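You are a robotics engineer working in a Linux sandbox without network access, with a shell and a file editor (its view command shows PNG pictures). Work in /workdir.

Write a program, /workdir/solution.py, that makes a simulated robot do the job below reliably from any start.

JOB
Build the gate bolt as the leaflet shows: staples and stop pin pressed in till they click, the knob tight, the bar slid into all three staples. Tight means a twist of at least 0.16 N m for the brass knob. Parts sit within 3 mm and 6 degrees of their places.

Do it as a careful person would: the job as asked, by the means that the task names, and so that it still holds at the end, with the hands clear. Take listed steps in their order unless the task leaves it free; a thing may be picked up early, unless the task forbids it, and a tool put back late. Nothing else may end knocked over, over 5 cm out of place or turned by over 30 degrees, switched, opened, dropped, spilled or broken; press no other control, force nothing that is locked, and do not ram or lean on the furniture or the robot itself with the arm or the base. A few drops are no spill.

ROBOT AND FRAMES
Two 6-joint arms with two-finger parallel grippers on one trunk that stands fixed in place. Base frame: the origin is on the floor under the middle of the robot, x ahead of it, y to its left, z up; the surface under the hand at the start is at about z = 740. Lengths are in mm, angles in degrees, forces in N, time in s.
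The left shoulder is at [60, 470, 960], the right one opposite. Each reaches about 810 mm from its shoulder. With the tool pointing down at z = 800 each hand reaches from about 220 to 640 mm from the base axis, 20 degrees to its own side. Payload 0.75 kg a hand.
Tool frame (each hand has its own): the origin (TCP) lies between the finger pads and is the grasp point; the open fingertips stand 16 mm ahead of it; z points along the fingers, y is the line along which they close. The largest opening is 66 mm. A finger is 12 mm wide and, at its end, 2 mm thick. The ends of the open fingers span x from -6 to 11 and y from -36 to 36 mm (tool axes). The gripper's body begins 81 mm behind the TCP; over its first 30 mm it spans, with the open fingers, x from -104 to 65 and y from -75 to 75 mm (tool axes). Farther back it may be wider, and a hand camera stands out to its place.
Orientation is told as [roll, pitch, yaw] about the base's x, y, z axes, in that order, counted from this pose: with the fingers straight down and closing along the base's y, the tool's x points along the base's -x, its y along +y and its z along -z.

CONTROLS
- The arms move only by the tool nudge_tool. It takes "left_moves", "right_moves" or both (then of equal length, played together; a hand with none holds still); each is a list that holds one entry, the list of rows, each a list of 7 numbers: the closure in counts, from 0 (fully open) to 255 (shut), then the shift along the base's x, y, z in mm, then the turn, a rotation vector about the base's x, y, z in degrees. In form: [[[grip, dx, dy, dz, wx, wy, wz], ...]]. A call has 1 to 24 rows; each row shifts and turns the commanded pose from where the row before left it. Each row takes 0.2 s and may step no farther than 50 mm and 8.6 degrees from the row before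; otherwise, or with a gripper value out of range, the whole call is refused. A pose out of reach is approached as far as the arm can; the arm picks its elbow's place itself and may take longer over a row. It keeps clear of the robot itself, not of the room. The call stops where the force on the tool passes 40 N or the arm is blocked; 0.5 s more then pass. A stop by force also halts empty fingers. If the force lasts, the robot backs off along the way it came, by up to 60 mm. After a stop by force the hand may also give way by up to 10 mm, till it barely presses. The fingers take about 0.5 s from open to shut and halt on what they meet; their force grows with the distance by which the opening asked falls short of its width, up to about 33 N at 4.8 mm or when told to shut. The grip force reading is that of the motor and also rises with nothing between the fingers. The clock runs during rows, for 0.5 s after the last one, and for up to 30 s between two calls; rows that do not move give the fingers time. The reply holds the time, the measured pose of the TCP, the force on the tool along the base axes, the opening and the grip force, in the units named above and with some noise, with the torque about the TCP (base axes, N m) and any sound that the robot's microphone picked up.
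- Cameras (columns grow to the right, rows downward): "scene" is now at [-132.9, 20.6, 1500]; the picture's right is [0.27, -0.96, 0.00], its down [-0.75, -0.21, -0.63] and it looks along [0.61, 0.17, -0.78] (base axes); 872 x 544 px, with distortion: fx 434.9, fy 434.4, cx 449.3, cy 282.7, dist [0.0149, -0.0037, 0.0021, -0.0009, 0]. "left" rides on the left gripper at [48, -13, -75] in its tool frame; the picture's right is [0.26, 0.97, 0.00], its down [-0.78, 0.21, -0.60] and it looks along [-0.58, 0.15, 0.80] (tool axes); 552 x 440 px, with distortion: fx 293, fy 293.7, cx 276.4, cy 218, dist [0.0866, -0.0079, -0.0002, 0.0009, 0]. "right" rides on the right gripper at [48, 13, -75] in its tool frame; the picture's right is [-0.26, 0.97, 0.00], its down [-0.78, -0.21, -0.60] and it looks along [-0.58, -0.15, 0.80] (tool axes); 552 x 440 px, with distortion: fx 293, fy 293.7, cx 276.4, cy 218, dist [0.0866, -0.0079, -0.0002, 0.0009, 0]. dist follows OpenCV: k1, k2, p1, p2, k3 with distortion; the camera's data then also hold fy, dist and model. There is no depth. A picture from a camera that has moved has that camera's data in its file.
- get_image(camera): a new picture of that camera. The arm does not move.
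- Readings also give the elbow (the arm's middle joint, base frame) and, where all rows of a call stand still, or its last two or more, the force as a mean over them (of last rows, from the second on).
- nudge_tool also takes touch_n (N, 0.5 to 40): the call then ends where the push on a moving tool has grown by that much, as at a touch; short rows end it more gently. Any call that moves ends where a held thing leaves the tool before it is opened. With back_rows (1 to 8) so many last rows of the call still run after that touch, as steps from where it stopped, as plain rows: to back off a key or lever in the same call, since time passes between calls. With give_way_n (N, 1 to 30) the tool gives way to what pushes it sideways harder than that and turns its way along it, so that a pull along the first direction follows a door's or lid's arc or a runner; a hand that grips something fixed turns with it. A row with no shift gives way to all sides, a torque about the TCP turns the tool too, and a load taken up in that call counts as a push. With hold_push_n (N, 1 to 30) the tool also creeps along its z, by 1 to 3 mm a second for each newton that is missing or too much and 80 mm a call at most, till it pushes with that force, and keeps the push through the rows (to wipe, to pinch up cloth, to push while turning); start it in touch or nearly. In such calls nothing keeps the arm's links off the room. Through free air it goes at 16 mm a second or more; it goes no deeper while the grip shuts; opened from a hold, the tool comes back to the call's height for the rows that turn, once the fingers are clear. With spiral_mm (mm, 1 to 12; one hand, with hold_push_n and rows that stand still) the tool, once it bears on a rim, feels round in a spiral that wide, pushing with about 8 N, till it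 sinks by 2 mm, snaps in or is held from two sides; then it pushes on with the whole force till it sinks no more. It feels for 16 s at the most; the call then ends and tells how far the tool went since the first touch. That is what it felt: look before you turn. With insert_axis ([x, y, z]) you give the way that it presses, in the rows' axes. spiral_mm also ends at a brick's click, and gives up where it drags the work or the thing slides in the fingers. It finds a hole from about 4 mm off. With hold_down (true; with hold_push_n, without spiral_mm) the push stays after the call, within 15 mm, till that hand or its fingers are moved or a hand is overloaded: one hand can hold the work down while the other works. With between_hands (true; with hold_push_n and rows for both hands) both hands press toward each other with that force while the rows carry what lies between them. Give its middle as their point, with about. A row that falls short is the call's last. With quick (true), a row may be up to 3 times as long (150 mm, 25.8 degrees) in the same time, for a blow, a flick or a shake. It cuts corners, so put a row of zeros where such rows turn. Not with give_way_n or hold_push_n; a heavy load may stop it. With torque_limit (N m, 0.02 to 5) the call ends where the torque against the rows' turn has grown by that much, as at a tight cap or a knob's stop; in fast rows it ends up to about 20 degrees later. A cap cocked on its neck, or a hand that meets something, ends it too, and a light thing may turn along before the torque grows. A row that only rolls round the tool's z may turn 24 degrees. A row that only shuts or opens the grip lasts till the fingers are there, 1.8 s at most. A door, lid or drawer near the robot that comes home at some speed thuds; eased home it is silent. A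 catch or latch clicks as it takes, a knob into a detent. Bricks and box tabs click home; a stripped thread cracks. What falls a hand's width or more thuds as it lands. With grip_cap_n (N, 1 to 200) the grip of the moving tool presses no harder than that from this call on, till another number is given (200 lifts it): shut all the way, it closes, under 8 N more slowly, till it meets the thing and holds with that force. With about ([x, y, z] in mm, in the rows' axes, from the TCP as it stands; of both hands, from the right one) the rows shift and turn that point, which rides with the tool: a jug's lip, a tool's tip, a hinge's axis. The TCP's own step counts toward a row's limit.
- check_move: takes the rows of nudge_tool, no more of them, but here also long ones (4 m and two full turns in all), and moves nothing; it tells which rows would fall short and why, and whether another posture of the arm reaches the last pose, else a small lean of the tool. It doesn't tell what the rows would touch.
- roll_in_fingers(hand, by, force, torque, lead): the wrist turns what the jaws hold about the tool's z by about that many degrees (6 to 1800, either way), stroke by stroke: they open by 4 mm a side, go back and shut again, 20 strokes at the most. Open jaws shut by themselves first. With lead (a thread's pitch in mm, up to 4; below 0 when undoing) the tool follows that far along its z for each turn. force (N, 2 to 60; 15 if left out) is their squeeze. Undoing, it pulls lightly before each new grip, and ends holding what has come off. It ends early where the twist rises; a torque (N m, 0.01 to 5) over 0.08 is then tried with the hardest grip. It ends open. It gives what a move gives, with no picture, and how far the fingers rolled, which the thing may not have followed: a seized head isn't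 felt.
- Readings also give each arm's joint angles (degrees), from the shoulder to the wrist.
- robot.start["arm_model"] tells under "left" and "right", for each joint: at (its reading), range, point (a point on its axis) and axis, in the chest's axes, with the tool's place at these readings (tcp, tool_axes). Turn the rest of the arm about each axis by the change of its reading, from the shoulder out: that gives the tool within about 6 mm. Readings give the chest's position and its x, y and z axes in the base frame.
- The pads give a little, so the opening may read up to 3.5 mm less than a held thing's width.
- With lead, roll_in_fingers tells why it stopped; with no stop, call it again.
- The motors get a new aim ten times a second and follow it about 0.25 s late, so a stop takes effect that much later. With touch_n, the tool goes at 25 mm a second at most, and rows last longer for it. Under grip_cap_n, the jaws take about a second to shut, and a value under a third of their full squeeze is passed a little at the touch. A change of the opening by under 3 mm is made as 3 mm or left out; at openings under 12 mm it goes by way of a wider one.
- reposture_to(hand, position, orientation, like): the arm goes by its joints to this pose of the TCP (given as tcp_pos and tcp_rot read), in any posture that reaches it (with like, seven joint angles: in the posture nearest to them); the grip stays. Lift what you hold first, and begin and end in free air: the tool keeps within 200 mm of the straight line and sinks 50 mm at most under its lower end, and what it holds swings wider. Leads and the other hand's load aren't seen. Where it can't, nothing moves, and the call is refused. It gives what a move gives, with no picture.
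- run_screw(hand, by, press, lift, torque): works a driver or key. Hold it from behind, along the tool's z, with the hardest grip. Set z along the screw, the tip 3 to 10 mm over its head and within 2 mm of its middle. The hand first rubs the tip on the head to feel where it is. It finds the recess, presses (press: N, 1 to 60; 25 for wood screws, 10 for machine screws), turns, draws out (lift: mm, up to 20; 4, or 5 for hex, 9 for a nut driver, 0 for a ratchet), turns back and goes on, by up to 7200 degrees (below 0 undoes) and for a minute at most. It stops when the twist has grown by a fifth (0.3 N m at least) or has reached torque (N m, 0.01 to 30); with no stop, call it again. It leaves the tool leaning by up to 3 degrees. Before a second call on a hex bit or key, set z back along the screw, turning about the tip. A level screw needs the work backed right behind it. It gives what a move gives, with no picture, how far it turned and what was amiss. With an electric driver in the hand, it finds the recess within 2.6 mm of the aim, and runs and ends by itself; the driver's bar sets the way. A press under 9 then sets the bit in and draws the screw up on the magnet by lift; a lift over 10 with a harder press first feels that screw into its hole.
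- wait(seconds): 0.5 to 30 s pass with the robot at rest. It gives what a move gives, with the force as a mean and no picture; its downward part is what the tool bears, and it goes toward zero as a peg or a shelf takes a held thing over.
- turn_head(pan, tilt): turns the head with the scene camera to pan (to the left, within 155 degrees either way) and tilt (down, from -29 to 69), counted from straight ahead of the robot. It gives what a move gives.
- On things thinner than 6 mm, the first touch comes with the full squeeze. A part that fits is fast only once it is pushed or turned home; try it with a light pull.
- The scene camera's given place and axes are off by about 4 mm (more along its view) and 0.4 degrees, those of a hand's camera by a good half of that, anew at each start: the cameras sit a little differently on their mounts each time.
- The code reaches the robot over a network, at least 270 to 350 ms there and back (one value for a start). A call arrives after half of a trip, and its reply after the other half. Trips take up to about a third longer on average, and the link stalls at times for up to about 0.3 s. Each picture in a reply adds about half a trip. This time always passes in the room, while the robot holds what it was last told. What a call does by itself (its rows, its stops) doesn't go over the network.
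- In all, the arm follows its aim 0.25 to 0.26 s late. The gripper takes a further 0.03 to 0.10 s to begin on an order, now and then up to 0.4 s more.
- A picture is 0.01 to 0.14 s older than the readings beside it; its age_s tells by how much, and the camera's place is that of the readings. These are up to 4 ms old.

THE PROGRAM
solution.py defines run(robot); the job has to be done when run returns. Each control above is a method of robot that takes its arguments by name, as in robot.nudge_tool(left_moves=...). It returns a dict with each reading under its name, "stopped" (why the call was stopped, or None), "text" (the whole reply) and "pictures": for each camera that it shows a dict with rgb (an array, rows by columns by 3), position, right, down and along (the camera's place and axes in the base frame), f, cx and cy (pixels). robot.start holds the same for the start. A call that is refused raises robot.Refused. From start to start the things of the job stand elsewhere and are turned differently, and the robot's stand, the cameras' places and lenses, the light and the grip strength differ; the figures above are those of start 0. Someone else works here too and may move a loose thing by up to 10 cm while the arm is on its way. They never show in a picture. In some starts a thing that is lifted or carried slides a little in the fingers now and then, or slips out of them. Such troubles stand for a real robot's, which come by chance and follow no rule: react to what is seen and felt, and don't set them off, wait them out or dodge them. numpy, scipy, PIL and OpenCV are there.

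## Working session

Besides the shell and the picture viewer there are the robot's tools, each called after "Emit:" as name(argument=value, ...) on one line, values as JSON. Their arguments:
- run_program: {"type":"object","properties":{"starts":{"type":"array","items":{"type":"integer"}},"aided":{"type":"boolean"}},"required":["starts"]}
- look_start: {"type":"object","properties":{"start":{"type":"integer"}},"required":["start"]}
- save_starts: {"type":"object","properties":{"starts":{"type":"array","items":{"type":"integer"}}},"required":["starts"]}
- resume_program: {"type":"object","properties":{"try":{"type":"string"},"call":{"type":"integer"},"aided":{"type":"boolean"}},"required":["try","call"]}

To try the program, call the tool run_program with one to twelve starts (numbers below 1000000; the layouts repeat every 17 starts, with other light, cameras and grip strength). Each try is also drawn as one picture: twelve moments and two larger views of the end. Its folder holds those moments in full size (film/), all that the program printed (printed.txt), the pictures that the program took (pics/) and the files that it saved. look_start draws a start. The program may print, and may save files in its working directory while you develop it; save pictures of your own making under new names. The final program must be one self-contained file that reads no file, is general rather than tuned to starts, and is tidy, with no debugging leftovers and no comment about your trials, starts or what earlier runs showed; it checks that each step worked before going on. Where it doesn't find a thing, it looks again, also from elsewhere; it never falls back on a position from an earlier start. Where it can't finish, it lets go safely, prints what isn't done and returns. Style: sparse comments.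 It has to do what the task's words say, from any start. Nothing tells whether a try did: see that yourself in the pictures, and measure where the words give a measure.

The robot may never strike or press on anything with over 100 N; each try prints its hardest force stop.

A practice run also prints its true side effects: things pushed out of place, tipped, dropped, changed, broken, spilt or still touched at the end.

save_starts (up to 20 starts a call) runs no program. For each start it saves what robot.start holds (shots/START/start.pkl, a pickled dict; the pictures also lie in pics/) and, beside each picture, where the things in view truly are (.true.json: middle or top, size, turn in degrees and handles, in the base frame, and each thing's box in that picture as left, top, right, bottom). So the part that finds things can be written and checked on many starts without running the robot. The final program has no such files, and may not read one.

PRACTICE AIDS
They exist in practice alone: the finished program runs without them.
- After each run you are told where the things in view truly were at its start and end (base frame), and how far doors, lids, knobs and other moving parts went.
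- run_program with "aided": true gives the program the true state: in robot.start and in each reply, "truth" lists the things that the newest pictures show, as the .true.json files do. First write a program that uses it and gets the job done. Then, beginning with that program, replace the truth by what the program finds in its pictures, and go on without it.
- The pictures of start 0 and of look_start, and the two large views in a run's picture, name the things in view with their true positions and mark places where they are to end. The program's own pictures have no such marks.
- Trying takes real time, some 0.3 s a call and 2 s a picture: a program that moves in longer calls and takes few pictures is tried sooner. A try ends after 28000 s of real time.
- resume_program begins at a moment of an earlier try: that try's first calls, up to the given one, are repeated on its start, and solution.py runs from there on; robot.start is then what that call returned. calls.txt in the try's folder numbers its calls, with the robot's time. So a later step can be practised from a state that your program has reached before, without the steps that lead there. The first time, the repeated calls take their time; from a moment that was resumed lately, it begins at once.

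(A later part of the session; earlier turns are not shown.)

Emit:
run_program(starts=[80,81,82,83,84,85,86,87,88,89,90,91], aided=true)

```text
start 80: the program ran to its end; ended at 1888 s after 878 calls; force stops 0; side effects: none; picture: runs/053_start80/film.png
truly, at the start (base frame, mm): oak show board middle [559.0, 133.0, 758.0], turned 79.0 degrees; back plate middle [410.0, 582.0, 756.0], turned -171.0 degrees; keeper plate middle [356.0, 268.0, 742.0], turned -4.0 degrees; slide bar middle [530.0, 403.0, 746.0], turned -101.0 degrees; guide staple middle [347.0, 109.0, 747.0], turned -176.0 degrees; guide staple middle [386.0, -276.0, 747.0], turned -37.0 degrees; guide staple middle [325.0, -108.0, 747.0], turned -84.0 degrees; brass knob middle [302.0, -51.0, 753.0], turned 60.0 degrees; stop pin middle [450.0, -75.0, 748.0], turned 16.0 degrees; staple rack middle [370.0, -80.0, 752.0], turned -90.0 degrees; plate rest middle [358.0, 495.0, 747.0], turned -91.0 degrees
truly, at the end (base frame, mm): oak show board middle [522.0, 265.0, 758.0], turned 65.0 degrees; back plate middle [518.0, 256.0, 770.0], turned 65.0 degrees; keeper plate middle [566.0, 358.0, 770.0], turned 65.0 degrees; slide bar middle [530.0, 283.0, 779.0], turned 65.0 degrees; guide staple middle [498.0, 216.0, 774.0], turned 66.0 degrees; guide staple middle [566.0, 357.0, 774.0], turned -116.0 degrees; guide staple middle [537.0, 297.0, 774.0], turned 65.0 degrees; brass knob middle [523.0, 267.0, 797.0], turned -131.0 degrees; stop pin middle [468.0, 152.0, 771.0], turned -154.0 degrees; plate rest middle [358.0, 495.0, 747.0], turned -91.0 degrees
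BUILT

start 81: the program ran to its end; ended at 2082 s after 940 calls; force stops 0; side effects: none; picture: runs/053_start81/film.png
truly, at the start (base frame, mm): oak show board middle [617.0, 202.0, 758.0], turned -89.0 degrees; back plate middle [420.0, 537.0, 756.0], turned -147.0 degrees; keeper plate middle [336.0, 312.0, 742.0], turned -140.0 degrees; slide bar middle [445.0, 275.0, 746.0], turned 62.0 degrees; guide staple middle [374.0, -242.0, 747.0], turned 94.0 degrees; guide staple middle [298.0, 204.0, 747.0], turned 110.0 degrees; guide staple middle [345.0, 131.0, 747.0], turned 34.0 degrees; brass knob middle [434.0, -168.0, 753.0], turned -138.0 degrees; stop pin middle [535.0, -27.0, 748.0], turned 93.0 degrees; staple rack middle [399.0, -62.0, 752.0], turned -96.0 degrees; plate rest middle [431.0, 539.0, 747.0], turned -71.0 degrees
truly, at the end (base frame, mm): oak show board middle [519.0, 262.0, 758.0], turned -70.0 degrees; back plate middle [515.0, 272.0, 770.0], turned 110.0 degrees; keeper plate middle [553.0, 166.0, 770.0], turned -70.0 degrees; slide bar middle [525.0, 244.0, 779.0], turned -71.0 degrees; guide staple middle [553.0, 166.0, 774.0], turned 110.0 degrees; guide staple middle [500.0, 314.0, 774.0], turned 109.0 degrees; guide staple middle [530.0, 229.0, 774.0], turned 110.0 degrees; brass knob middle [519.0, 261.0, 797.0], turned 130.0 degrees; stop pin middle [476.0, 380.0, 771.0], turned 78.0 degrees; plate rest middle [431.0, 539.0, 747.0], turned -71.0 degrees
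BUILT

start 82: the program ran to its end; ended at 2343 s after 1043 calls; force stops 0; side effects: none; picture: runs/053_start82/film.png
truly, at the start (base frame, mm): oak show board middle [511.0, -42.0, 758.0], turned -95.0 degrees; back plate middle [339.0, -6.0, 742.0], turned -122.0 degrees; keeper plate middle [581.0, 233.0, 742.0], turned 152.0 degrees; slide bar middle [351.0, 284.0, 760.0], turned -91.0 degrees; guide staple middle [564.0, -299.0, 747.0], turned 172.0 degrees; guide staple middle [293.0, -302.0, 747.0], turned 124.0 degrees; guide staple middle [296.0, -144.0, 747.0], turned 161.0 degrees; brass knob middle [438.0, -255.0, 753.0], turned 69.0 degrees; stop pin middle [390.0, -118.0, 748.0], turned 118.0 degrees; staple rack middle [370.0, -280.0, 752.0], turned -90.0 degrees; plate rest middle [362.0, 242.0, 747.0], turned -85.0 degrees
truly, at the end (base frame, mm): oak show board middle [513.0, 383.0, 758.0], turned -94.0 degrees; back plate middle [514.0, 393.0, 770.0], turned 86.0 degrees; keeper plate middle [505.0, 281.0, 770.0], turned 86.0 degrees; slide bar middle [511.0, 362.0, 779.0], turned -94.0 degrees; guide staple middle [505.0, 281.0, 774.0], turned 84.0 degrees; guide staple middle [510.0, 348.0, 774.0], turned -95.0 degrees; guide staple middle [517.0, 438.0, 774.0], turned 86.0 degrees; brass knob middle [513.0, 380.0, 797.0], turned 71.0 degrees; stop pin middle [522.0, 507.0, 771.0], turned 96.0 degrees; staple rack middle [370.0, -280.0, 752.0], turned -90.0 degrees; plate rest middle [362.0, 242.0, 747.0], turned -85.0 degrees
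BUILT

start 83: the program ran to its end; ended at 2049 s after 938 calls; force stops 0; side effects: none; picture: runs/053_start83/film.png
truly, at the start (base frame, mm): oak show board middle [566.0, -15.0, 758.0], turned -91.0 degrees; back plate middle [368.0, 379.0, 753.0], turned 49.0 degrees; keeper plate middle [345.0, 174.0, 756.0], turned -176.0 degrees; slide bar middle [593.0, 228.0, 746.0], turned -154.0 degrees; guide staple middle [295.0, -232.0, 747.0], turned 68.0 degrees; guide staple middle [376.0, 41.0, 747.0], turned -43.0 degrees; guide staple middle [458.0, 5.0, 747.0], turned 140.0 degrees; brass knob middle [358.0, -79.0, 753.0], turned 65.0 degrees; stop pin middle [475.0, -229.0, 748.0], turned -83.0 degrees; staple rack middle [370.0, -280.0, 752.0], turned -90.0 degrees; plate rest middle [369.0, 239.0, 747.0], turned -99.0 degrees
truly, at the end (base frame, mm): oak show board middle [520.0, 265.0, 758.0], turned -95.0 degrees; back plate middle [521.0, 275.0, 770.0], turned -95.0 degrees; keeper plate middle [511.0, 164.0, 770.0], turned -95.0 degrees; slide bar middle [518.0, 245.0, 779.0], turned -95.0 degrees; guide staple middle [511.0, 163.0, 774.0], turned 85.0 degrees; guide staple middle [517.0, 230.0, 774.0], turned 85.0 degrees; guide staple middle [524.0, 320.0, 774.0], turned 86.0 degrees; brass knob middle [519.0, 263.0, 797.0], turned 76.0 degrees; stop pin middle [530.0, 390.0, 771.0], turned 49.0 degrees; staple rack middle [370.0, -280.0, 752.0], turned -90.0 degrees; plate rest middle [370.0, 238.0, 747.0], turned -100.0 degrees
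BUILT

start 84: the program ran to its end; ended at 2421 s after 1087 calls; force stops 0; side effects: none; picture: runs/053_start84/film.png
truly, at the start (base frame, mm): oak show board middle [590.0, -93.0, 758.0], turned 107.0 degrees; back plate middle [507.0, 357.0, 756.0], turned 96.0 degrees; keeper plate middle [503.0, 174.0, 756.0], turned -54.0 degrees; slide bar middle [326.0, 74.0, 746.0], turned -108.0 degrees; guide staple middle [448.0, -43.0, 747.0], turned -85.0 degrees; guide staple middle [308.0, -97.0, 747.0], turned 122.0 degrees; guide staple middle [569.0, -315.0, 747.0], turned -81.0 degrees; brass knob middle [383.0, -130.0, 753.0], turned 22.0 degrees; stop pin middle [467.0, -168.0, 748.0], turned -15.0 degrees; plate rest middle [507.0, 241.0, 747.0], turned -71.0 degrees; staple rack middle [353.0, -271.0, 752.0], turned -93.0 degrees
truly, at the end (base frame, mm): oak show board middle [531.0, -319.0, 758.0], turned 77.0 degrees; back plate middle [529.0, -328.0, 770.0], turned -103.0 degrees; keeper plate middle [554.0, -219.0, 770.0], turned 77.0 degrees; slide bar middle [536.0, -298.0, 779.0], turned 77.0 degrees; guide staple middle [554.0, -220.0, 774.0], turned -103.0 degrees; guide staple middle [539.0, -285.0, 774.0], turned 77.0 degrees; guide staple middle [519.0, -373.0, 774.0], turned -103.0 degrees; brass knob middle [532.0, -316.0, 797.0], turned -112.0 degrees; stop pin middle [503.0, -441.0, 771.0], turned -136.0 degrees; staple rack middle [353.0, -271.0, 752.0], turned -93.0 degrees
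BUILT

start 85: the program ran to its end; ended at 2178 s after 950 calls; force stops 0; side effects: none; picture: runs/053_start85/film.png
truly, at the start (base frame, mm): oak show board middle [558.0, 98.0, 758.0], turned -86.0 degrees; back plate middle [403.0, 539.0, 753.0], turned 66.0 degrees; keeper plate middle [351.0, 354.0, 757.0], turned 44.0 degrees; slide bar middle [515.0, 417.0, 754.0], turned -168.0 degrees; guide staple middle [357.0, 183.0, 747.0], turned 163.0 degrees; guide staple middle [573.0, -258.0, 747.0], turned 4.0 degrees; guide staple middle [314.0, 8.0, 747.0], turned -56.0 degrees; brass knob middle [302.0, -158.0, 753.0], turned -145.0 degrees; stop pin middle [343.0, -347.0, 748.0], turned -60.0 degrees; staple rack middle [370.0, -180.0, 752.0], turned -90.0 degrees; plate rest middle [381.0, 389.0, 747.0], turned -72.0 degrees
truly, at the end (base frame, mm): oak show board middle [484.0, 182.0, 758.0], turned -121.0 degrees; back plate middle [489.0, 190.0, 770.0], turned -121.0 degrees; keeper plate middle [432.0, 95.0, 770.0], turned 59.0 degrees; slide bar middle [473.0, 164.0, 779.0], turned -121.0 degrees; guide staple middle [513.0, 229.0, 774.0], turned 60.0 degrees; guide staple middle [431.0, 95.0, 774.0], turned 58.0 degrees; guide staple middle [466.0, 152.0, 774.0], turned -122.0 degrees; brass knob middle [483.0, 179.0, 797.0], turned 52.0 degrees; stop pin middle [549.0, 289.0, 771.0], turned 43.0 degrees; plate rest middle [381.0, 389.0, 747.0], turned -72.0 degrees; staple rack middle [370.0, -180.0, 752.0], turned -90.0 degrees
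BUILT

start 86: the program ran to its end; ended at 2091 s after 949 calls; force stops 0; side effects: none; picture: runs/053_start86/film.png
truly, at the start (base frame, mm): oak show board middle [617.0, 75.0, 758.0], turned 93.0 degrees; back plate middle [386.0, 53.0, 742.0], turned -88.0 degrees; keeper plate middle [338.0, 427.0, 752.0], turned 43.0 degrees; slide bar middle [601.0, 393.0, 746.0], turned 49.0 degrees; guide staple middle [393.0, -456.0, 747.0], turned -49.0 degrees; guide staple middle [475.0, -156.0, 747.0], turned 56.0 degrees; guide staple middle [481.0, -55.0, 747.0], turned 140.0 degrees; brass knob middle [312.0, -34.0, 753.0], turned -157.0 degrees; stop pin middle [321.0, -304.0, 748.0], turned 81.0 degrees; staple rack middle [370.0, -230.0, 752.0], turned -90.0 degrees
truly, at the end (base frame, mm): oak show board middle [531.0, 264.0, 758.0], turned 57.0 degrees; back plate middle [526.0, 255.0, 770.0], turned -123.0 degrees; keeper plate middle [587.0, 349.0, 770.0], turned -123.0 degrees; slide bar middle [542.0, 281.0, 779.0], turned 57.0 degrees; guide staple middle [586.0, 349.0, 774.0], turned -123.0 degrees; guide staple middle [550.0, 293.0, 774.0], turned -124.0 degrees; guide staple middle [501.0, 217.0, 774.0], turned -124.0 degrees; brass knob middle [532.0, 266.0, 797.0], turned -129.0 degrees; stop pin middle [463.0, 159.0, 771.0], turned -152.0 degrees; plate rest middle [398.0, 363.0, 747.0], turned -110.0 degrees; staple rack middle [370.0, -230.0, 752.0], turned -90.0 degrees
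BUILT

start 87: the program ran to its end; ended at 2220 s after 979 calls; force stops 0; side effects: none; picture: runs/053_start87/film.png
truly, at the start (base frame, mm): oak show board middle [556.0, -43.0, 758.0], turned -104.0 degrees; back plate middle [608.0, 263.0, 742.0], turned -127.0 degrees; keeper plate middle [461.0, 340.0, 756.0], turned 52.0 degrees; slide bar middle [367.0, 10.0, 746.0], turned -49.0 degrees; guide staple middle [619.0, -275.0, 747.0], turned 34.0 degrees; guide staple middle [373.0, -108.0, 747.0], turned -127.0 degrees; guide staple middle [302.0, -325.0, 747.0], turned 12.0 degrees; brass knob middle [316.0, -144.0, 753.0], turned 93.0 degrees; stop pin middle [576.0, -272.0, 748.0], turned -49.0 degrees; staple rack middle [370.0, -280.0, 752.0], turned -90.0 degrees; plate rest middle [381.0, 267.0, 747.0], turned -105.0 degrees
truly, at the end (base frame, mm): oak show board middle [528.0, 251.0, 758.0], turned -101.0 degrees; back plate middle [530.0, 261.0, 770.0], turned -101.0 degrees; keeper plate middle [510.0, 151.0, 770.0], turned -101.0 degrees; slide bar middle [525.0, 232.0, 779.0], turned -101.0 degrees; guide staple middle [509.0, 151.0, 774.0], turned 79.0 degrees; guide staple middle [539.0, 305.0, 774.0], turned 80.0 degrees; guide staple middle [522.0, 217.0, 774.0], turned 79.0 degrees; brass knob middle [528.0, 249.0, 797.0], turned 71.0 degrees; stop pin middle [552.0, 374.0, 771.0], turned 114.0 degrees; staple rack middle [370.0, -280.0, 752.0], turned -90.0 degrees; plate rest middle [381.0, 267.0, 747.0], turned -105.0 degrees
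BUILT

start 88: the program ran to its end; ended at 2125 s after 963 calls; force stops 0; side effects: none; picture: runs/053_start88/film.png
truly, at the start (base frame, mm): oak show board middle [587.0, 124.0, 758.0], turned -87.0 degrees; back plate middle [360.0, 586.0, 755.0], turned 135.0 degrees; keeper plate middle [626.0, 372.0, 742.0], turned -104.0 degrees; slide bar middle [358.0, 379.0, 760.0], turned -25.0 degrees; guide staple middle [445.0, 164.0, 747.0], turned -145.0 degrees; guide staple middle [305.0, -180.0, 747.0], turned -6.0 degrees; guide staple middle [409.0, 81.0, 747.0], turned -5.0 degrees; brass knob middle [304.0, 4.0, 753.0], turned -123.0 degrees; stop pin middle [403.0, -235.0, 748.0], turned -90.0 degrees; staple rack middle [370.0, -80.0, 752.0], turned -90.0 degrees; plate rest middle [373.0, 467.0, 747.0], turned -87.0 degrees
truly, at the end (base frame, mm): oak show board middle [537.0, 246.0, 758.0], turned -86.0 degrees; back plate middle [537.0, 256.0, 770.0], turned 94.0 degrees; keeper plate middle [544.0, 144.0, 770.0], turned -87.0 degrees; slide bar middle [539.0, 226.0, 779.0], turned -87.0 degrees; guide staple middle [540.0, 211.0, 774.0], turned 94.0 degrees; guide staple middle [544.0, 144.0, 774.0], turned 94.0 degrees; guide staple middle [534.0, 301.0, 774.0], turned 93.0 degrees; brass knob middle [538.0, 244.0, 797.0], turned 79.0 degrees; stop pin middle [529.0, 371.0, 771.0], turned 35.0 degrees; plate rest middle [373.0, 467.0, 747.0], turned -87.0 degrees
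BUILT

start 89: the program ran to its end; ended at 2253 s after 1018 calls; force stops 0; side effects: none; picture: runs/053_start89/film.png
truly, at the start (base frame, mm): oak show board middle [515.0, 62.0, 758.0], turned -95.0 degrees; back plate middle [339.0, 459.0, 756.0], turned -156.0 degrees; keeper plate middle [289.0, 118.0, 742.0], turned 73.0 degrees; slide bar middle [501.0, 345.0, 746.0], turned -80.0 degrees; guide staple middle [536.0, -141.0, 747.0], turned 136.0 degrees; guide staple middle [362.0, 112.0, 747.0], turned -90.0 degrees; guide staple middle [447.0, -230.0, 747.0], turned 41.0 degrees; brass knob middle [269.0, -255.0, 753.0], turned -89.0 degrees; stop pin middle [271.0, 17.0, 748.0], turned 2.0 degrees; staple rack middle [320.0, -180.0, 752.0], turned -90.0 degrees; plate rest middle [345.0, 370.0, 747.0], turned -90.0 degrees; leaflet middle [724.0, 25.0, 873.0], turned -89.0 degrees
truly, at the end (base frame, mm): oak show board middle [486.0, 151.0, 758.0], turned -93.0 degrees; back plate middle [486.0, 161.0, 770.0], turned -93.0 degrees; keeper plate middle [480.0, 49.0, 770.0], turned 87.0 degrees; slide bar middle [485.0, 132.0, 779.0], turned -94.0 degrees; guide staple middle [484.0, 116.0, 774.0], turned 87.0 degrees; guide staple middle [489.0, 206.0, 774.0], turned 86.0 degrees; guide staple middle [480.0, 49.0, 774.0], turned 87.0 degrees; brass knob middle [486.0, 150.0, 797.0], turned -74.0 degrees; stop pin middle [492.0, 276.0, 771.0], turned 120.0 degrees; plate rest middle [345.0, 370.0, 747.0], turned -90.0 degrees; staple rack middle [320.0, -180.0, 752.0], turned -90.0 degrees
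BUILT

start 90: the program ran to its end; ended at 1957 s after 877 calls; force stops 0; side effects: none; picture: runs/053_start90/film.png
truly, at the start (base frame, mm): oak show board middle [561.0, 76.0, 758.0], turned -93.0 degrees; back plate middle [429.0, 516.0, 756.0], turned -12.0 degrees; keeper plate middle [331.0, 182.0, 742.0], turned -77.0 degrees; slide bar middle [439.0, 348.0, 756.0], turned 97.0 degrees; guide staple middle [328.0, 82.0, 747.0], turned 113.0 degrees; guide staple middle [445.0, 92.0, 747.0], turned 44.0 degrees; guide staple middle [552.0, -176.0, 747.0], turned -156.0 degrees; brass knob middle [304.0, -191.0, 753.0], turned -82.0 degrees; stop pin middle [435.0, -180.0, 748.0], turned 162.0 degrees; staple rack middle [370.0, -180.0, 752.0], turned -90.0 degrees; plate rest middle [432.0, 418.0, 747.0], turned -83.0 degrees; leaflet middle [802.0, 149.0, 873.0], turned -92.0 degrees
truly, at the end (base frame, mm): oak show board middle [497.0, 166.0, 758.0], turned -129.0 degrees; back plate middle [503.0, 174.0, 770.0], turned 51.0 degrees; keeper plate middle [433.0, 86.0, 770.0], turned 51.0 degrees; slide bar middle [484.0, 150.0, 779.0], turned -129.0 degrees; guide staple middle [531.0, 209.0, 774.0], turned -129.0 degrees; guide staple middle [475.0, 139.0, 774.0], turned -129.0 degrees; guide staple middle [433.0, 86.0, 774.0], turned 51.0 degrees; brass knob middle [496.0, 164.0, 797.0], turned 57.0 degrees; stop pin middle [575.0, 264.0, 771.0], turned 69.0 degrees; plate rest middle [433.0, 418.0, 747.0], turned -83.0 degrees; staple rack middle [370.0, -180.0, 752.0], turned -90.0 degrees
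BUILT

start 91: the program ran to its end; ended at 3468 s after 1362 calls; force stops 0; side effects: none; picture: runs/053_start91/film.png
truly, at the start (base frame, mm): oak show board middle [547.0, -26.0, 758.0], turned 81.0 degrees; back plate middle [443.0, 372.0, 756.0], turned -45.0 degrees; keeper plate middle [417.0, 17.0, 742.0], turned 99.0 degrees; slide bar middle [365.0, 220.0, 746.0], turned 155.0 degrees; guide staple middle [312.0, 82.0, 747.0], turned -98.0 degrees; guide staple middle [386.0, 115.0, 747.0], turned -127.0 degrees; guide staple middle [414.0, -51.0, 747.0], turned -103.0 degrees; brass knob middle [305.0, 46.0, 753.0], turned -88.0 degrees; stop pin middle [353.0, -128.0, 748.0], turned 142.0 degrees; staple rack middle [307.0, -128.0, 752.0], turned -90.0 degrees; plate rest middle [478.0, 377.0, 747.0], turned -65.0 degrees; leaflet middle [772.0, 101.0, 873.0], turned -87.0 degrees
truly, at the end (base frame, mm): oak show board middle [547.0, -26.0, 758.0], turned 81.0 degrees; back plate middle [443.0, 372.0, 756.0], turned -45.0 degrees; keeper plate middle [417.0, 17.0, 742.0], turned 99.0 degrees; slide bar middle [365.0, 220.0, 746.0], turned 155.0 degrees; guide staple middle [312.0, 82.0, 747.0], turned -98.0 degrees; guide staple middle [386.0, 115.0, 747.0], turned -127.0 degrees; guide staple middle [414.0, -51.0, 747.0], turned -103.0 degrees; brass knob middle [305.0, 46.0, 753.0], turned -88.0 degrees; stop pin middle [353.0, -128.0, 748.0], turned 142.0 degrees; plate rest middle [478.0, 377.0, 747.0], turned -65.0 degrees
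GAVE UP find the parts it went wrong too often
```

```bash
cd /workdir && cat src/a_geom.py src/b_shapes.py src/c_vision.py
```

```text
import collections
import contextlib
import copy
import functools
import itertools
import math

import cv2
import numpy as np
from numpy.linalg import inv, norm, solve
from scipy.spatial.transform import Rotation

RAD = np.pi / 180
EX, EY, EZ = np.eye(3)
TABLE = 740.0


# Poses are 4x4 matrices; lengths in mm, angles in degrees.

def rot(v):
    return cv2.Rodrigues(np.asarray(v, float) * RAD)[0]


def rotvec(R):
    s = np.array([R[2, 1] - R[1, 2], R[0, 2] - R[2, 0], R[1, 0] - R[0, 1]]) / 2
    c, n = (R[0, 0] + R[1, 1] + R[2, 2] - 1) / 2, norm(s)
    if c < -0.99:
        return Rotation.from_matrix(R[:3, :3]).as_rotvec() / RAD
    return s * (np.arctan2(n, c) / n if n > 1e-12 else 1) / RAD


def pose(p=(0, 0, 0), r=(0, 0, 0)):
    M = np.eye(4)
    M[:3, :3] = r if np.ndim(r) == 2 else rot(r)
    M[:3, 3] = p
    return M


def turn(x=0, y=0, z=0):
    return pose(r=(x, y, z))


def shift(x=0, y=0, z=0):
    return pose((x, y, z))


def twist(x):
    return pose(x[:3], x[3:])


def untwist(M):
    return np.r_[M[:3, 3], rotvec(M)]


def apply(M, X):
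    return np.asarray(X, float) @ M[:3, :3].T + M[:3, 3]


def skew(v):
    return np.array([[0, -v[2], v[1]], [v[2], 0, -v[0]], [-v[1], v[0], 0]])


def adjoint(M):
    A = np.zeros((6, 6))
    A[:3, :3] = A[3:, 3:] = M[:3, :3]
    A[:3, 3:] = skew(M[:3, 3]) @ M[:3, :3] * RAD
    return A


def heading(v):
    return np.arctan2(v[1], v[0]) / RAD


def flat(p):
    """A point or direction on the table as a complex number."""
    return p[0] + 1j * p[1]


def wrap(a, period=360):
    return (a + period / 2) % period - period / 2


def angle(a, b):
    return np.arccos(np.clip(a @ b / norm(a) / norm(b), -1, 1)) / RAD


def gap(A, B):
    return norm(A[:3, 3] - B[:3, 3]), norm(rotvec(A[:3, :3].T @ B[:3, :3]))


def between(A, B, t):
    return pose(A[:3, 3] + t * (B[:3, 3] - A[:3, 3]), rot(t * rotvec(B[:3, :3] @ A[:3, :3].T)) @ A[:3, :3])


SIDE = {'left': -1, 'right': 1}
DOWN = turn(y=180)
UPPER, FORE, HAND = np.hypot(60, 300), 300.0, 199.7
CRANK = np.arctan2(60, 300) / RAD
FLANGE = pose((HAND, 0, 0), (0, 90, 0))
MOUNT = {'left': twist([47.7, -12.6, -75.25, -31.15, -23.99, 72.42]),
         'right': twist([47.7, 12.6, -75.25, -25.68, -33.36, 100.8])}


def shoulder(hand):
    return np.array([60, -470.0 * SIDE[hand], 960])


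def forward(hand, q):
    """The tool's pose, and the point and axis of each joint."""
    s = SIDE[hand]
    M, points, axes = np.eye(4), [], []
    links = (shoulder(hand), (0, 0, 0), (60, 0, 300), (FORE, 0, 0), (0, 0, 0), (0, 0, 0))
    for link, axis, a in zip(links, (s * EZ, EY, EY, s * EX, EY, s * EX), q - np.array([0, 0, 90, 0, 0, 0])):
        M = M @ pose(link, axis * a)
        points.append(M[:3, 3])
        axes.append(M[:3, :3] @ axis)
    return M @ FLANGE, np.array(points), np.array(axes)


def jacobian(hand, q):
    M, points, axes = forward(hand, q)
    return np.c_[np.cross(axes, M[:3, 3] - points) * RAD, axes].T


def inverse(hand, M):
    s = SIDE[hand]
    (xx, yx, zx, px), (xy, yy, zy, py), (xz, yz, zz, pz) = M[:3].tolist()
    wx, wy, wz = px - HAND * zx - 60, py - HAND * zy + 470 * s, pz - HAND * zz - 960
    d = math.hypot(wx, wy, wz)
    if not 60 < d < UPPER + FORE:
        return None
    waist = math.atan2(wy, wx)
    lift = math.asin(wz / d) + math.acos((UPPER ** 2 + d * d - FORE ** 2) / (2 * UPPER * d))
    elbow = math.pi - math.acos((UPPER ** 2 + FORE ** 2 - d * d) / (2 * UPPER * FORE))
    cw, sw, cp, sp = math.cos(waist), math.sin(waist), math.cos(elbow - lift), math.sin(elbow - lift)
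    along = lambda x, y, z: cp * (cw * x + sw * y) - sp * z
    roll = math.atan2(cw * zy - sw * zx, -sp * (cw * zx + sw * zy) - cp * zz)
    return np.array([s * waist, (90 - CRANK) * RAD - lift, elbow + CRANK * RAD, s * roll,
                     math.acos(max(-1, min(1, along(zx, zy, zz)))), s * math.atan2(along(yx, yy, yz), -along(xx, xy, xz))]) / RAD


def joints_at(hand, M, q):
    """The joint angles near q that give the pose M."""
    scale = np.array([1, 1, 1, 3, 3, 3])
    for _ in range(3):
        A, J = forward(hand, q)[0], jacobian(hand, q) * scale[:, None]
        miss = np.r_[M[:3, 3] - A[:3, 3], rotvec(M[:3, :3] @ A[:3, :3].T)] * scale
        q = q + solve(J.T @ J + 0.01 * np.eye(6), J.T @ miss)
    return q


# A shape is a list of convex pieces: (corner points, material).

def box(x0, x1, y0, y1, z0, z1):
    return np.array(list(itertools.product((x0, x1), (y0, y1), (z0, z1))), float)


def lathe(x, y, profile, n=16):
    a = np.arange(n) * 2 * np.pi / n
    return np.array([[x + r * np.cos(t), y + r * np.sin(t), z] for r, z in profile for t in a])


def placed(shape, M):
    return [(apply(M, X), material) for X, material in shape]


def plate(half, peg_x, leg_xs):
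    slab = np.concatenate([lathe(x, y, [(5, 0), (5, 5)]) for x in (5 - half, half - 5) for y in (-22, 22)])
    return ([(slab, 'metal')] + [(lathe(x, y, [(3.35, 5)]), 'hole') for x in (-peg_x, peg_x) for y in (-PEG_Y, PEG_Y)]
            + [(lathe(x, y, [(3.1, 5)]), 'hole') for x in leg_xs for y in (-LEG_Y, LEG_Y)])


BOARD_H = 28.0
PIN_X, STAPLE_X, LEG_Y = -125.0, (-55.0, 35.0, 102.0), 12.6
PEG_X, PEG_Y = (-73.0, 53.0, 85.0, 119.0), 19.0
BOARD = ([(box(-150, 150, -58, 58, -26.8, 0), 'wood'), (lathe(PIN_X, 0, [(3.1, 0)]), 'hole')]
         + [(lathe(x, y, [(2.62, 0)]), 'hole') for x in STAPLE_X for y in (-LEG_Y, LEG_Y)]
         + [(lathe(x, y, [(3, 0), (3, 4.7), (1.3, 8.6)]), 'metal') for x in PEG_X for y in (-PEG_Y, PEG_Y)])
BACK, KEEPER = plate(75, 63, (-45, 45)), plate(26, 17, (0,))
BAR_X, BORE_X = 20.0, -18.0
BORE = [(lathe(BORE_X, 0, [(3.8, 6)]), 'hole')]
BAR_BODY = [(box(-95, 87, -9, 9, -6, 6), 'unseen'), (box(87, 95, -5.5, 5.5, -3.2, 3.2), 'unseen')]
BAR_CORNERS = np.r_[BAR_BODY[0][0], BAR_BODY[1][0][4:]]
BAR_FACES = [(normal, [(BAR_CORNERS[BAR_CORNERS @ normal > 0], 'steel')] + BORE * (normal is EZ)) for normal in (EZ, -EZ, EY, -EY)]
BAR = BAR_BODY + BAR_FACES[0][1]
STAPLE = ([(np.r_[box(-7, 7, -16, 16, 13.2, 15.4), box(-7, 7, -12, 12, 18.2, 18.2)], 'metal')]
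          + [(box(-7, 7, 10 * s, 16 * s, 0, 13.2), 'metal') for s in (1, -1)]
          + [(lathe(0, y, [(2.33, 0), (2.33, -13.6), (1.2, -16)]), 'metal') for y in (-LEG_Y, LEG_Y)])
KNOB = [(lathe(0, 0, [(3.5, 32.6), (9.2, 30.9), (13.4, 25.9), (13.4, 16.2), (5.6, 10)], 24), 'brass'),
        (lathe(0, 0, [(5.6, 10), (5.6, 5)]), 'brass'), (lathe(0, 0, [(5.6, 5), (7.8, 2.3), (7.8, 0)]), 'brass'),
        (lathe(0, 0, [(2.85, 0), (2.85, -7)]), 'metal')]
PIN = [(lathe(0, 0, [(1.5, 19.7), (4.6, 18.2), (7.5, 15.5), (7.5, 0)]), 'metal'),
       (lathe(0, 0, [(2.85, 0), (2.85, -11.5), (1.45, -13.8)]), 'metal')]
REST = ([(box(-108, 108, y - 6, y + 6, 0, 14), 'wood') for y in (-56, -15, 15, 56)]
        + [(box(x - 8, x + 8, -56, 56, 0, 5), 'wood') for x in (-60, 60)])
RACK = ([(box(-120, 120, -28, 28, 0, 24), 'wood'), (lathe(50, 0, [(3.9, 24)]), 'hole'), (lathe(98, 0, [(5, 24)]), 'hole')]
        + [(lathe(x, y, [(3.55, 24)]), 'hole') for x in (-95, -45, 5) for y in (-LEG_Y, LEG_Y)])

# The gripper, in the tool's frame. TIP lies between the ends of the fingers.
TIP = np.array([3.5, 0, 16.2])
BLADE = np.r_[box(-1.4, 8.4, -0.1, 2, 16.2, 16.2), box(-24.7, -24.7, 6.4, 27.6, -48, -48), box(20, 20, 7.2, 27.6, -42, -42)]
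PUSHER = np.array([[-1.4, 0, 16.2], [8.4, 0, 16.2], [-4.1, 0, 8.7], [9.9, 0, 8.7]])
KNUCKLE = np.r_[lathe(17.3, -50.5, [(10.9, 8.2), (10.9, 25.5)])[:, [0, 2, 1]], box(-28, 20, 7, 25.5, -70, -48)]


def fingers(opening, pieces=(BLADE, KNUCKLE)):
    return [(X * [1, s, 1] + [0, s * opening / 2, 0], 'metal') for s in (1, -1) for X in pieces]


def lattice(x0, x1, y0, y1, z0, z1, step=16):
    axes = [np.linspace(a, b, int(np.ceil((b - a) / step)) + 1) for a, b in ((x0, x1), (y0, y1), (z0, z1))]
    X = np.array(list(itertools.product(*axes)))
    return X[((X == X.min(0)) | (X == X.max(0))).any(1)]


BODY = np.concatenate([lattice(-24, 24, -75, 75, -100, -72), lattice(-38, 32, -36, 36, -140, -84, 24), lattice(-34, 34, -34, 34, -240, -150, 34)]
                      + [lattice(x, x, -27, 27, z, z) for x, z in ((38, -78), (52, -70), (65, -82), (52, -95), (-55, -100),
                                                                   (-70, -92), (-85, -84), (-104, -96), (-104, -112), (-80, -135))])
FINGER = np.unique(np.concatenate([lattice(-1.4 - 25 * t, 8.4 + 14 * t, 6 * t, 2 + 29 * t, *[16.2 - 62 * t] * 2, 14)
                                   for t in np.r_[0, 0.06, 0.13, 0.2:1.2:0.12]]), axis=0)


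# Hues, as the logarithms of red and of blue over green.
GREEN, OAK = np.array([-0.11, -0.14]), np.array([0.3, -0.39])


class View:
    """A picture, its material maps and its camera. `eye` is the camera's pose in the frame that fits refer to."""

    def __init__(self, picture):
        self.rgb = picture['rgb']
        u, _, vt = np.linalg.svd(np.array([picture['right'], picture['down'], picture['along']], float).T)
        self.told = self.eye = pose(picture['position'], u @ vt)
        self.K = np.array([[picture['f'], 0, picture['cx']], [0, picture.get('fy', picture['f']), picture['cy']], [0, 0, 1]])
        self.dist = np.array(picture.get('dist', np.zeros(5)), float)
        self.size = self.rgb.shape[:2]
        self.hidden = np.zeros(self.size, np.uint8)
        image = cv2.GaussianBlur(self.rgb.astype(np.float32), (0, 0), 0.8)
        level = image.mean(2)
        dark, dim = np.percentile(level[::3, ::3], (2, 18))
        grey = image[level <= dim][::5]
        self.image = (image / np.median(grey / (grey.mean(1, keepdims=True) + 1e-3), 0)).astype(np.float32)
        log = np.log(np.maximum(self.image - 0.55 * dark, 0.2 * dark + 1))
        hue, light = log[..., ::2] - log[..., 1:2], log.mean(2)
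        cloth = hue[(hue < (-0.02, -0.03)).all(2) & (light > np.log(dark + 1) + 0.4)][::5]
        unmix = inv(np.array([1.15 * np.median(cloth, 0) if len(cloth) > 1500 else GREEN, OAK]))
        green, wood = np.clip(hue @ unmix, 0, 1.2).transpose(2, 0, 1)
        metal = np.clip(1 - green - wood, 0, 1)
        maps = {'green': green, 'wood': np.minimum(wood, 1), 'steel': metal, 'metal': metal - 0.6 * light,
                'hole': 0.4 * metal - 1.2 * light, 'brass': np.clip(-hue[..., 1] - 0.3, 0, 0.6) * 1.6, 'light': light}
        self.maps = {name: m.astype(np.float32) for name, m in maps.items()}

    def seen_from(self, eye):
        view = copy.copy(self)
        view.eye = eye
        return view

    def pixels(self, X):
        x, y = X[..., 0] / X[..., 2], X[..., 1] / X[..., 2]
        k1, k2, p1, p2, k3 = self.dist
        r = np.minimum(x * x + y * y, 3)
        f = 1 + r * (k1 + r * (k2 + r * k3))
        return np.stack([(x * f + 2 * p1 * x * y + p2 * (r + 2 * x * x)) * self.K[0, 0] + self.K[0, 2],
                         (y * f + 2 * p2 * x * y + p1 * (r + 2 * y * y)) * self.K[1, 1] + self.K[1, 2]], -1)

    def project(self, X):
        return self.pixels(apply(inv(self.eye), X))

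    def on_level(self, uv, z):
        n = cv2.undistortPoints(np.array(uv, float).reshape(-1, 1, 2), self.K, self.dist)[:, 0]
        rays = np.c_[n, np.ones(len(n))] @ self.eye[:3, :3].T
        return self.eye[:3, 3] + rays * ((z - self.eye[2, 3]) / rays[:, 2])[:, None]

    def rim(self, X, spacing=3.0):
        """Points along the outline of a convex piece: in the camera's frame, as pixels, and their outward normals."""
        X = apply(inv(self.eye), X)
        front = X[:, 2] >= 12
        if not front.any():
            return None
        if not front.all():
            a, b = X[front][:, None], X[~front][None]
            X = np.r_[X[front], (a + (b - a) * ((a[..., 2] - 12) / (a[..., 2] - b[..., 2]))[..., None]).reshape(-1, 3)]
        flat = X[:, :2] / X[:, 2:]
        hull = cv2.convexHull(flat.astype(np.float32), returnPoints=False)[:, 0]
        if len(hull) < 3:
            return None
        after = np.r_[hull[1:], hull[0]]
        length = norm(flat[after] - flat[hull], axis=1) * self.K[0, 0] + 1e-9
        ends = np.r_[0, np.cumsum(length)]
        count = int(np.clip(ends[-1] / spacing, 10, 900))
        along = (np.arange(count) + 0.5) * ends[-1] / count
        i = np.searchsorted(ends, along) - 1
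        a, b, t = X[hull[i]], X[after[i]], (along - ends[i]) / length[i]
        t = t * a[:, 2] / (t * a[:, 2] + (1 - t) * b[:, 2])
        points = a + (b - a) * t[:, None]
        uv = self.pixels(points)
        tangent = self.pixels(points + 0.002 * (b - a)) - uv
        tangent /= norm(tangent, axis=1, keepdims=True) + 1e-12
        return points, uv, tangent[:, ::-1] * [1, -1]

    def mask(self, shape, grow=0):
        mask = np.zeros(self.size, np.uint8)
        for X, _ in shape:
            rim = self.rim(X, 2.0)
            if rim:
                paint(mask, rim[1])
        return cv2.dilate(mask, np.ones((2 * grow + 1,) * 2, np.uint8)) if grow else mask

    def contrast(self, shape):
        """How much more like steel the picture is within a shape's outline than just around it."""
        core, ring = cv2.erode(self.mask(shape), np.ones((3, 3))), self.mask(shape, 6) - self.mask(shape, 2)
        inside, around = (cv2.mean(self.maps['steel'], zone & (1 - self.hidden))[0] for zone in (core, ring))
        return inside - around

    def gloom(self, point):
        """How much darker it is around a point than in the lit part of the picture."""
        around = sample(self.maps['light'], self.project(lathe(*point[:2], [(14, point[2]), (22, point[2])]))[None])
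        return np.percentile(self.maps['light'][::4, ::4], 85) - np.median(around)

    def without(self, shape, grow=2):
        view = copy.copy(self)
        view.hidden = self.hidden | self.mask(shape, grow)
        return view

    def outline(self, shape, M):
        """The points of a shape's outline that can show as edges, and the piece that each belongs to."""
        rims = [(k, m, self.rim(apply(M, X), 6.0 if m == 'wood' else 3.0)) for k, (X, m) in enumerate(shape) if m != 'unseen']
        rims = [r for r in rims if r[2]]
        masks = {}
        for _, material, rim in rims:
            paint(masks.setdefault(material, np.zeros(self.size, np.uint8)), rim[1])
        found = [(np.zeros((0, 3)), np.zeros((0, 2)), np.zeros((0, 2)), np.zeros(0, int))]
        for material, mask in masks.items():
            points, uv, normal, piece = map(np.concatenate, zip(*[(*rim, [k] * len(rim[0])) for k, m, rim in rims if m == material]))
            outside = uv + 2 * normal
            bad = covered(mask, outside) | covered(self.hidden, uv) | covered(self.hidden, outside)
            bad |= norm(points[:, :2], axis=1) > 1.25 * points[:, 2]
            solids = [X for X, m in shape if m not in (material, 'hole')]
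            if solids:
                camera = inv(M) @ self.eye
                bad[~bad] = shaded(camera[:3, 3], apply(camera, points[~bad]), solids)
            found.append((points[~bad], uv[~bad], normal[~bad], piece[~bad]))
        return [np.concatenate(column) for column in zip(*found)]

    def edges(self, materials, uv, normal, reach):
        """How far along its normal each outline point finds its edge, and how strong that is."""
        step = 0.5 if reach < 8 else 1.0
        half = int(round(1.5 / step))
        pad = half + int(3 / step)
        along = np.arange(-int(reach / step) - pad, int(reach / step) + pad + 1) * step
        grid = uv[:, None] + normal[:, None] * along[:, None]
        profile = np.zeros(grid.shape[:2], np.float32)
        for material in set(materials):
            profile[materials == material] = sample(self.maps[material], grid[materials == material])
        drop = profile[:, pad - half:-pad - half] - profile[:, pad + half:-pad + half]
        best = np.argmax(np.minimum(drop, 0.5 + 0.2 * drop) * np.exp(-0.5 * (along[pad:-pad] / reach) ** 2), 1)
        rows = np.arange(len(best))
        strength, best = drop[rows, best], best + pad
        if step == 1:
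            return along[best], strength
        colour = sample(self.image, grid)[rows[:, None], best[:, None] + np.arange(-6, 7)]
        change = colour[:, 9:12].mean(1) - colour[:, 1:4].mean(1)
        slope = np.einsum('nkc,nc->nk', colour[:, 2:] - colour[:, :-2], change)
        k = np.argmax(slope[:, 1:-1] * np.exp(-0.5 * (np.arange(-4, 5) / 5) ** 2), 1) + 1
        a, b, c = slope[rows, k - 1], slope[rows, k], slope[rows, k + 1]
        return along[best] + step * (k - 5 + np.clip(0.5 * (a - c) / np.minimum(a - 2 * b + c, -1e-6), -1, 1)), strength


def sample(image, uv):
    uv = uv.astype(np.float32)
    return cv2.remap(image, uv[..., 0], uv[..., 1], cv2.INTER_LINEAR, borderMode=cv2.BORDER_REPLICATE)


def paint(mask, uv, value=1):
    cv2.fillPoly(mask, [np.round(np.clip(uv, -3000, 3000) * 8).astype(np.int32)], value, shift=3)


def covered(mask, uv):
    height, width = mask.shape
    u, v = np.round(uv).astype(int).T
    return (u < 2) | (u > width - 3) | (v < 2) | (v > height - 3) | (mask[v.clip(0, height - 1), u.clip(0, width - 1)] > 0)


def shaded(eye, X, solids):
    """Which points lie behind or within one of the solids, each taken as a box."""
    lo, hi = np.array([S.min(0) for S in solids]) + 0.2, np.array([S.max(0) for S in solids]) - 0.2
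    rate = 1 / (X - eye + 1e-9)[:, None]
    a, b = (lo - eye) * rate, (hi - eye) * rate
    return (np.minimum(a, b).max(2).clip(0) < np.maximum(a, b).min(2).clip(None, 1)).any(1)


def nudged(M, x):
    return pose(M[:3, 3] + x[:3], rot(x[3:]) @ M[:3, :3])


Fit = collections.namedtuple('Fit', 'pose score count weight detail')
WIDE, NEAR, FINE = (30, 20, 12, 7, 5, 3, 2), (12, 7, 5, 3, 2), (5, 3, 2)


def fit(views, shape, guess, spread, reaches=NEAR, start=None):
    """Aligns a shape's outline with the edges in the views. `spread` is the doubt about the guess: shifts, then turns."""
    M = guess if start is None else start
    prior = np.diag(1 / np.square(spread)) if np.ndim(spread) == 1 else inv(spread)
    materials = np.array([material for _, material in shape])
    for reach in reaches:
        rows = []
        for view in views:
            points, uv, normal, piece = view.outline(shape, M)
            if len(points):
                pull = np.stack([((view.pixels(points + 0.01 * e) - uv) * normal).sum(1) * 100 for e in np.eye(3)], 1)
                pull = pull @ view.eye[:3, :3].T
                lever = apply(view.eye, points) - M[:3, 3]
                rows.append((np.c_[pull, np.cross(lever, pull) * RAD], *view.edges(materials[piece], uv, normal, reach), piece, points))
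        if sum(len(row[1]) for row in rows) < 8:
            return Fit(M, 0.0, 0, np.zeros((6, 6)), None)
        J, offset, strength, piece, points = [np.concatenate(column) for column in zip(*rows)]
        trust = np.clip((strength - 0.08) / 0.25, 0, 1)
        moved, x = np.r_[M[:3, 3] - guess[:3, 3], rotvec(M[:3, :3] @ guess[:3, :3].T)], np.zeros(6)
        for scale in np.maximum(reach * np.array([1.5, 1, 0.6, 0.4, 0.4]), 0.8):
            w = trust / (1 + ((offset - J @ x) / scale) ** 2) ** 2 / max(scale, 1.5) ** 2
            weight = (J.T * w) @ J
            x = solve(weight + prior, (J.T * w) @ offset - prior @ moved)
        M = nudged(M, x)
    miss = offset - J @ x
    return Fit(M, float(np.mean(trust * (abs(miss) < 1.2))), len(miss), weight,
               dict(J=J, miss=miss, w=w, piece=piece, points=points, good=trust * (abs(miss) < 1.2)))
```

```bash
cd /workdir && ./S 053
```

```text
== 053_start80 BUILT 763 t 1669.2 real 770 cpu 62
   n 8 worst [(1.2, 'pin', [-125.2, 1.2, 3.0], 0)]
== 053_start81 BUILT 847 t 1893.3 real 849 cpu 72
TROUBLE 190 lay_the_keeper_plate_on_its_pegs the held thing left the tool
TROUBLE 332 press_staple_2_in the staple has moved
   n 8 worst [(1.1, 'knob', [0.9, -0.3, 29.0], 0)]
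== 053_start82 BUILT 881 t 2027.9 real 913 cpu 66
   n 8 worst [(1.2, 'bar', [21.1, -0.5, 11.0], 0)]
== 053_start83 BUILT 845 t 1863.4 real 866 cpu 68
   n 8 worst [(1.0, 'pin', [-125.4, -0.9, 3.0], 1)]
== 053_start84 BUILT 1004 t 2256.7 real 986 cpu 91
TROUBLE 127 bring_the_board_within_reach the held thing left the tool
TROUBLE 226 lay_the_back_plate_on_its_pegs the held thing left the tool
TROUBLE 291 lay_the_keeper_plate_on_its_pegs the held thing left the tool
TROUBLE 484 press_staple_2_in the held thing left the tool
   n 8 worst [(1.6, 'bar', [21.6, -0.1, 11.0], 0)]
== 053_start85 BUILT 852 t 1965.0 real 886 cpu 65
TROUBLE 480 start_the_bar the grip on the bar failed
   n 8 worst [(1.3, 'knob', [3.1, 0.7, 29.0], 0)]
== 053_start86 BUILT 841 t 1873.8 real 841 cpu 60
   n 8 worst [(0.9, 'staple', [-55.8, -0.4, 6.0], 0)]
== 053_start87 BUILT 882 t 2018.1 real 859 cpu 72
TROUBLE 101 bring_the_board_within_reach the held thing left the tool
   n 8 worst [(1.5, 'keeper plate', [101.6, 1.4, 2.0], 0)]
== 053_start88 BUILT 868 t 1927.5 real 888 cpu 69
TROUBLE 106 bring_the_board_within_reach the held thing left the tool
   n 8 worst [(0.9, 'knob', [2.1, 0.9, 29.0], 0)]
== 053_start89 BUILT 898 t 2024.4 real 917 cpu 71
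TROUBLE 165 lay_the_back_plate_on_its_pegs the held thing left the tool
TROUBLE 331 press_staple_2_in the held thing left the tool
*** 559 ['heard: pop'] None
*** 641 ['heard: pop'] None
   n 8 worst [(1.0, 'knob', [1.0, 0.1, 29.0], 0)]
== 053_start90 BUILT 783 t 1759.2 real 833 cpu 72
TROUBLE 295 press_staple_2_in the staple has moved
   n 8 worst [(1.1, 'pin', [-125.2, -1.1, 3.0], 0)]
== 053_start91 GAVE UP it went wrong too often 49 t 76.6 real 67 cpu 10
TROUBLE 193 find_the_parts the pin is nowhere to be seen
   n 8 worst [(420.8, 'back plate', [376.8, 165.0, -12.0], 0), (294.2, 'bar', [214.5, 218.2, -22.0], 0), (256.1, 'knob', [33.3, 250.3, -15.0], 90), (252.5, 'staple', [69.9, 249.0, -21.0], 90), (183.5, 'staple', [114.1, 181.1, -21.0], 90), (177.3, 'pin', [-131.1, 175.7, -20.0], 90), (159.4, 'keeper plate', [22.1, 135.1, -26.0], 0), (130.7, 'staple', [-45.5, 127.5, -21.0], 90)]
```

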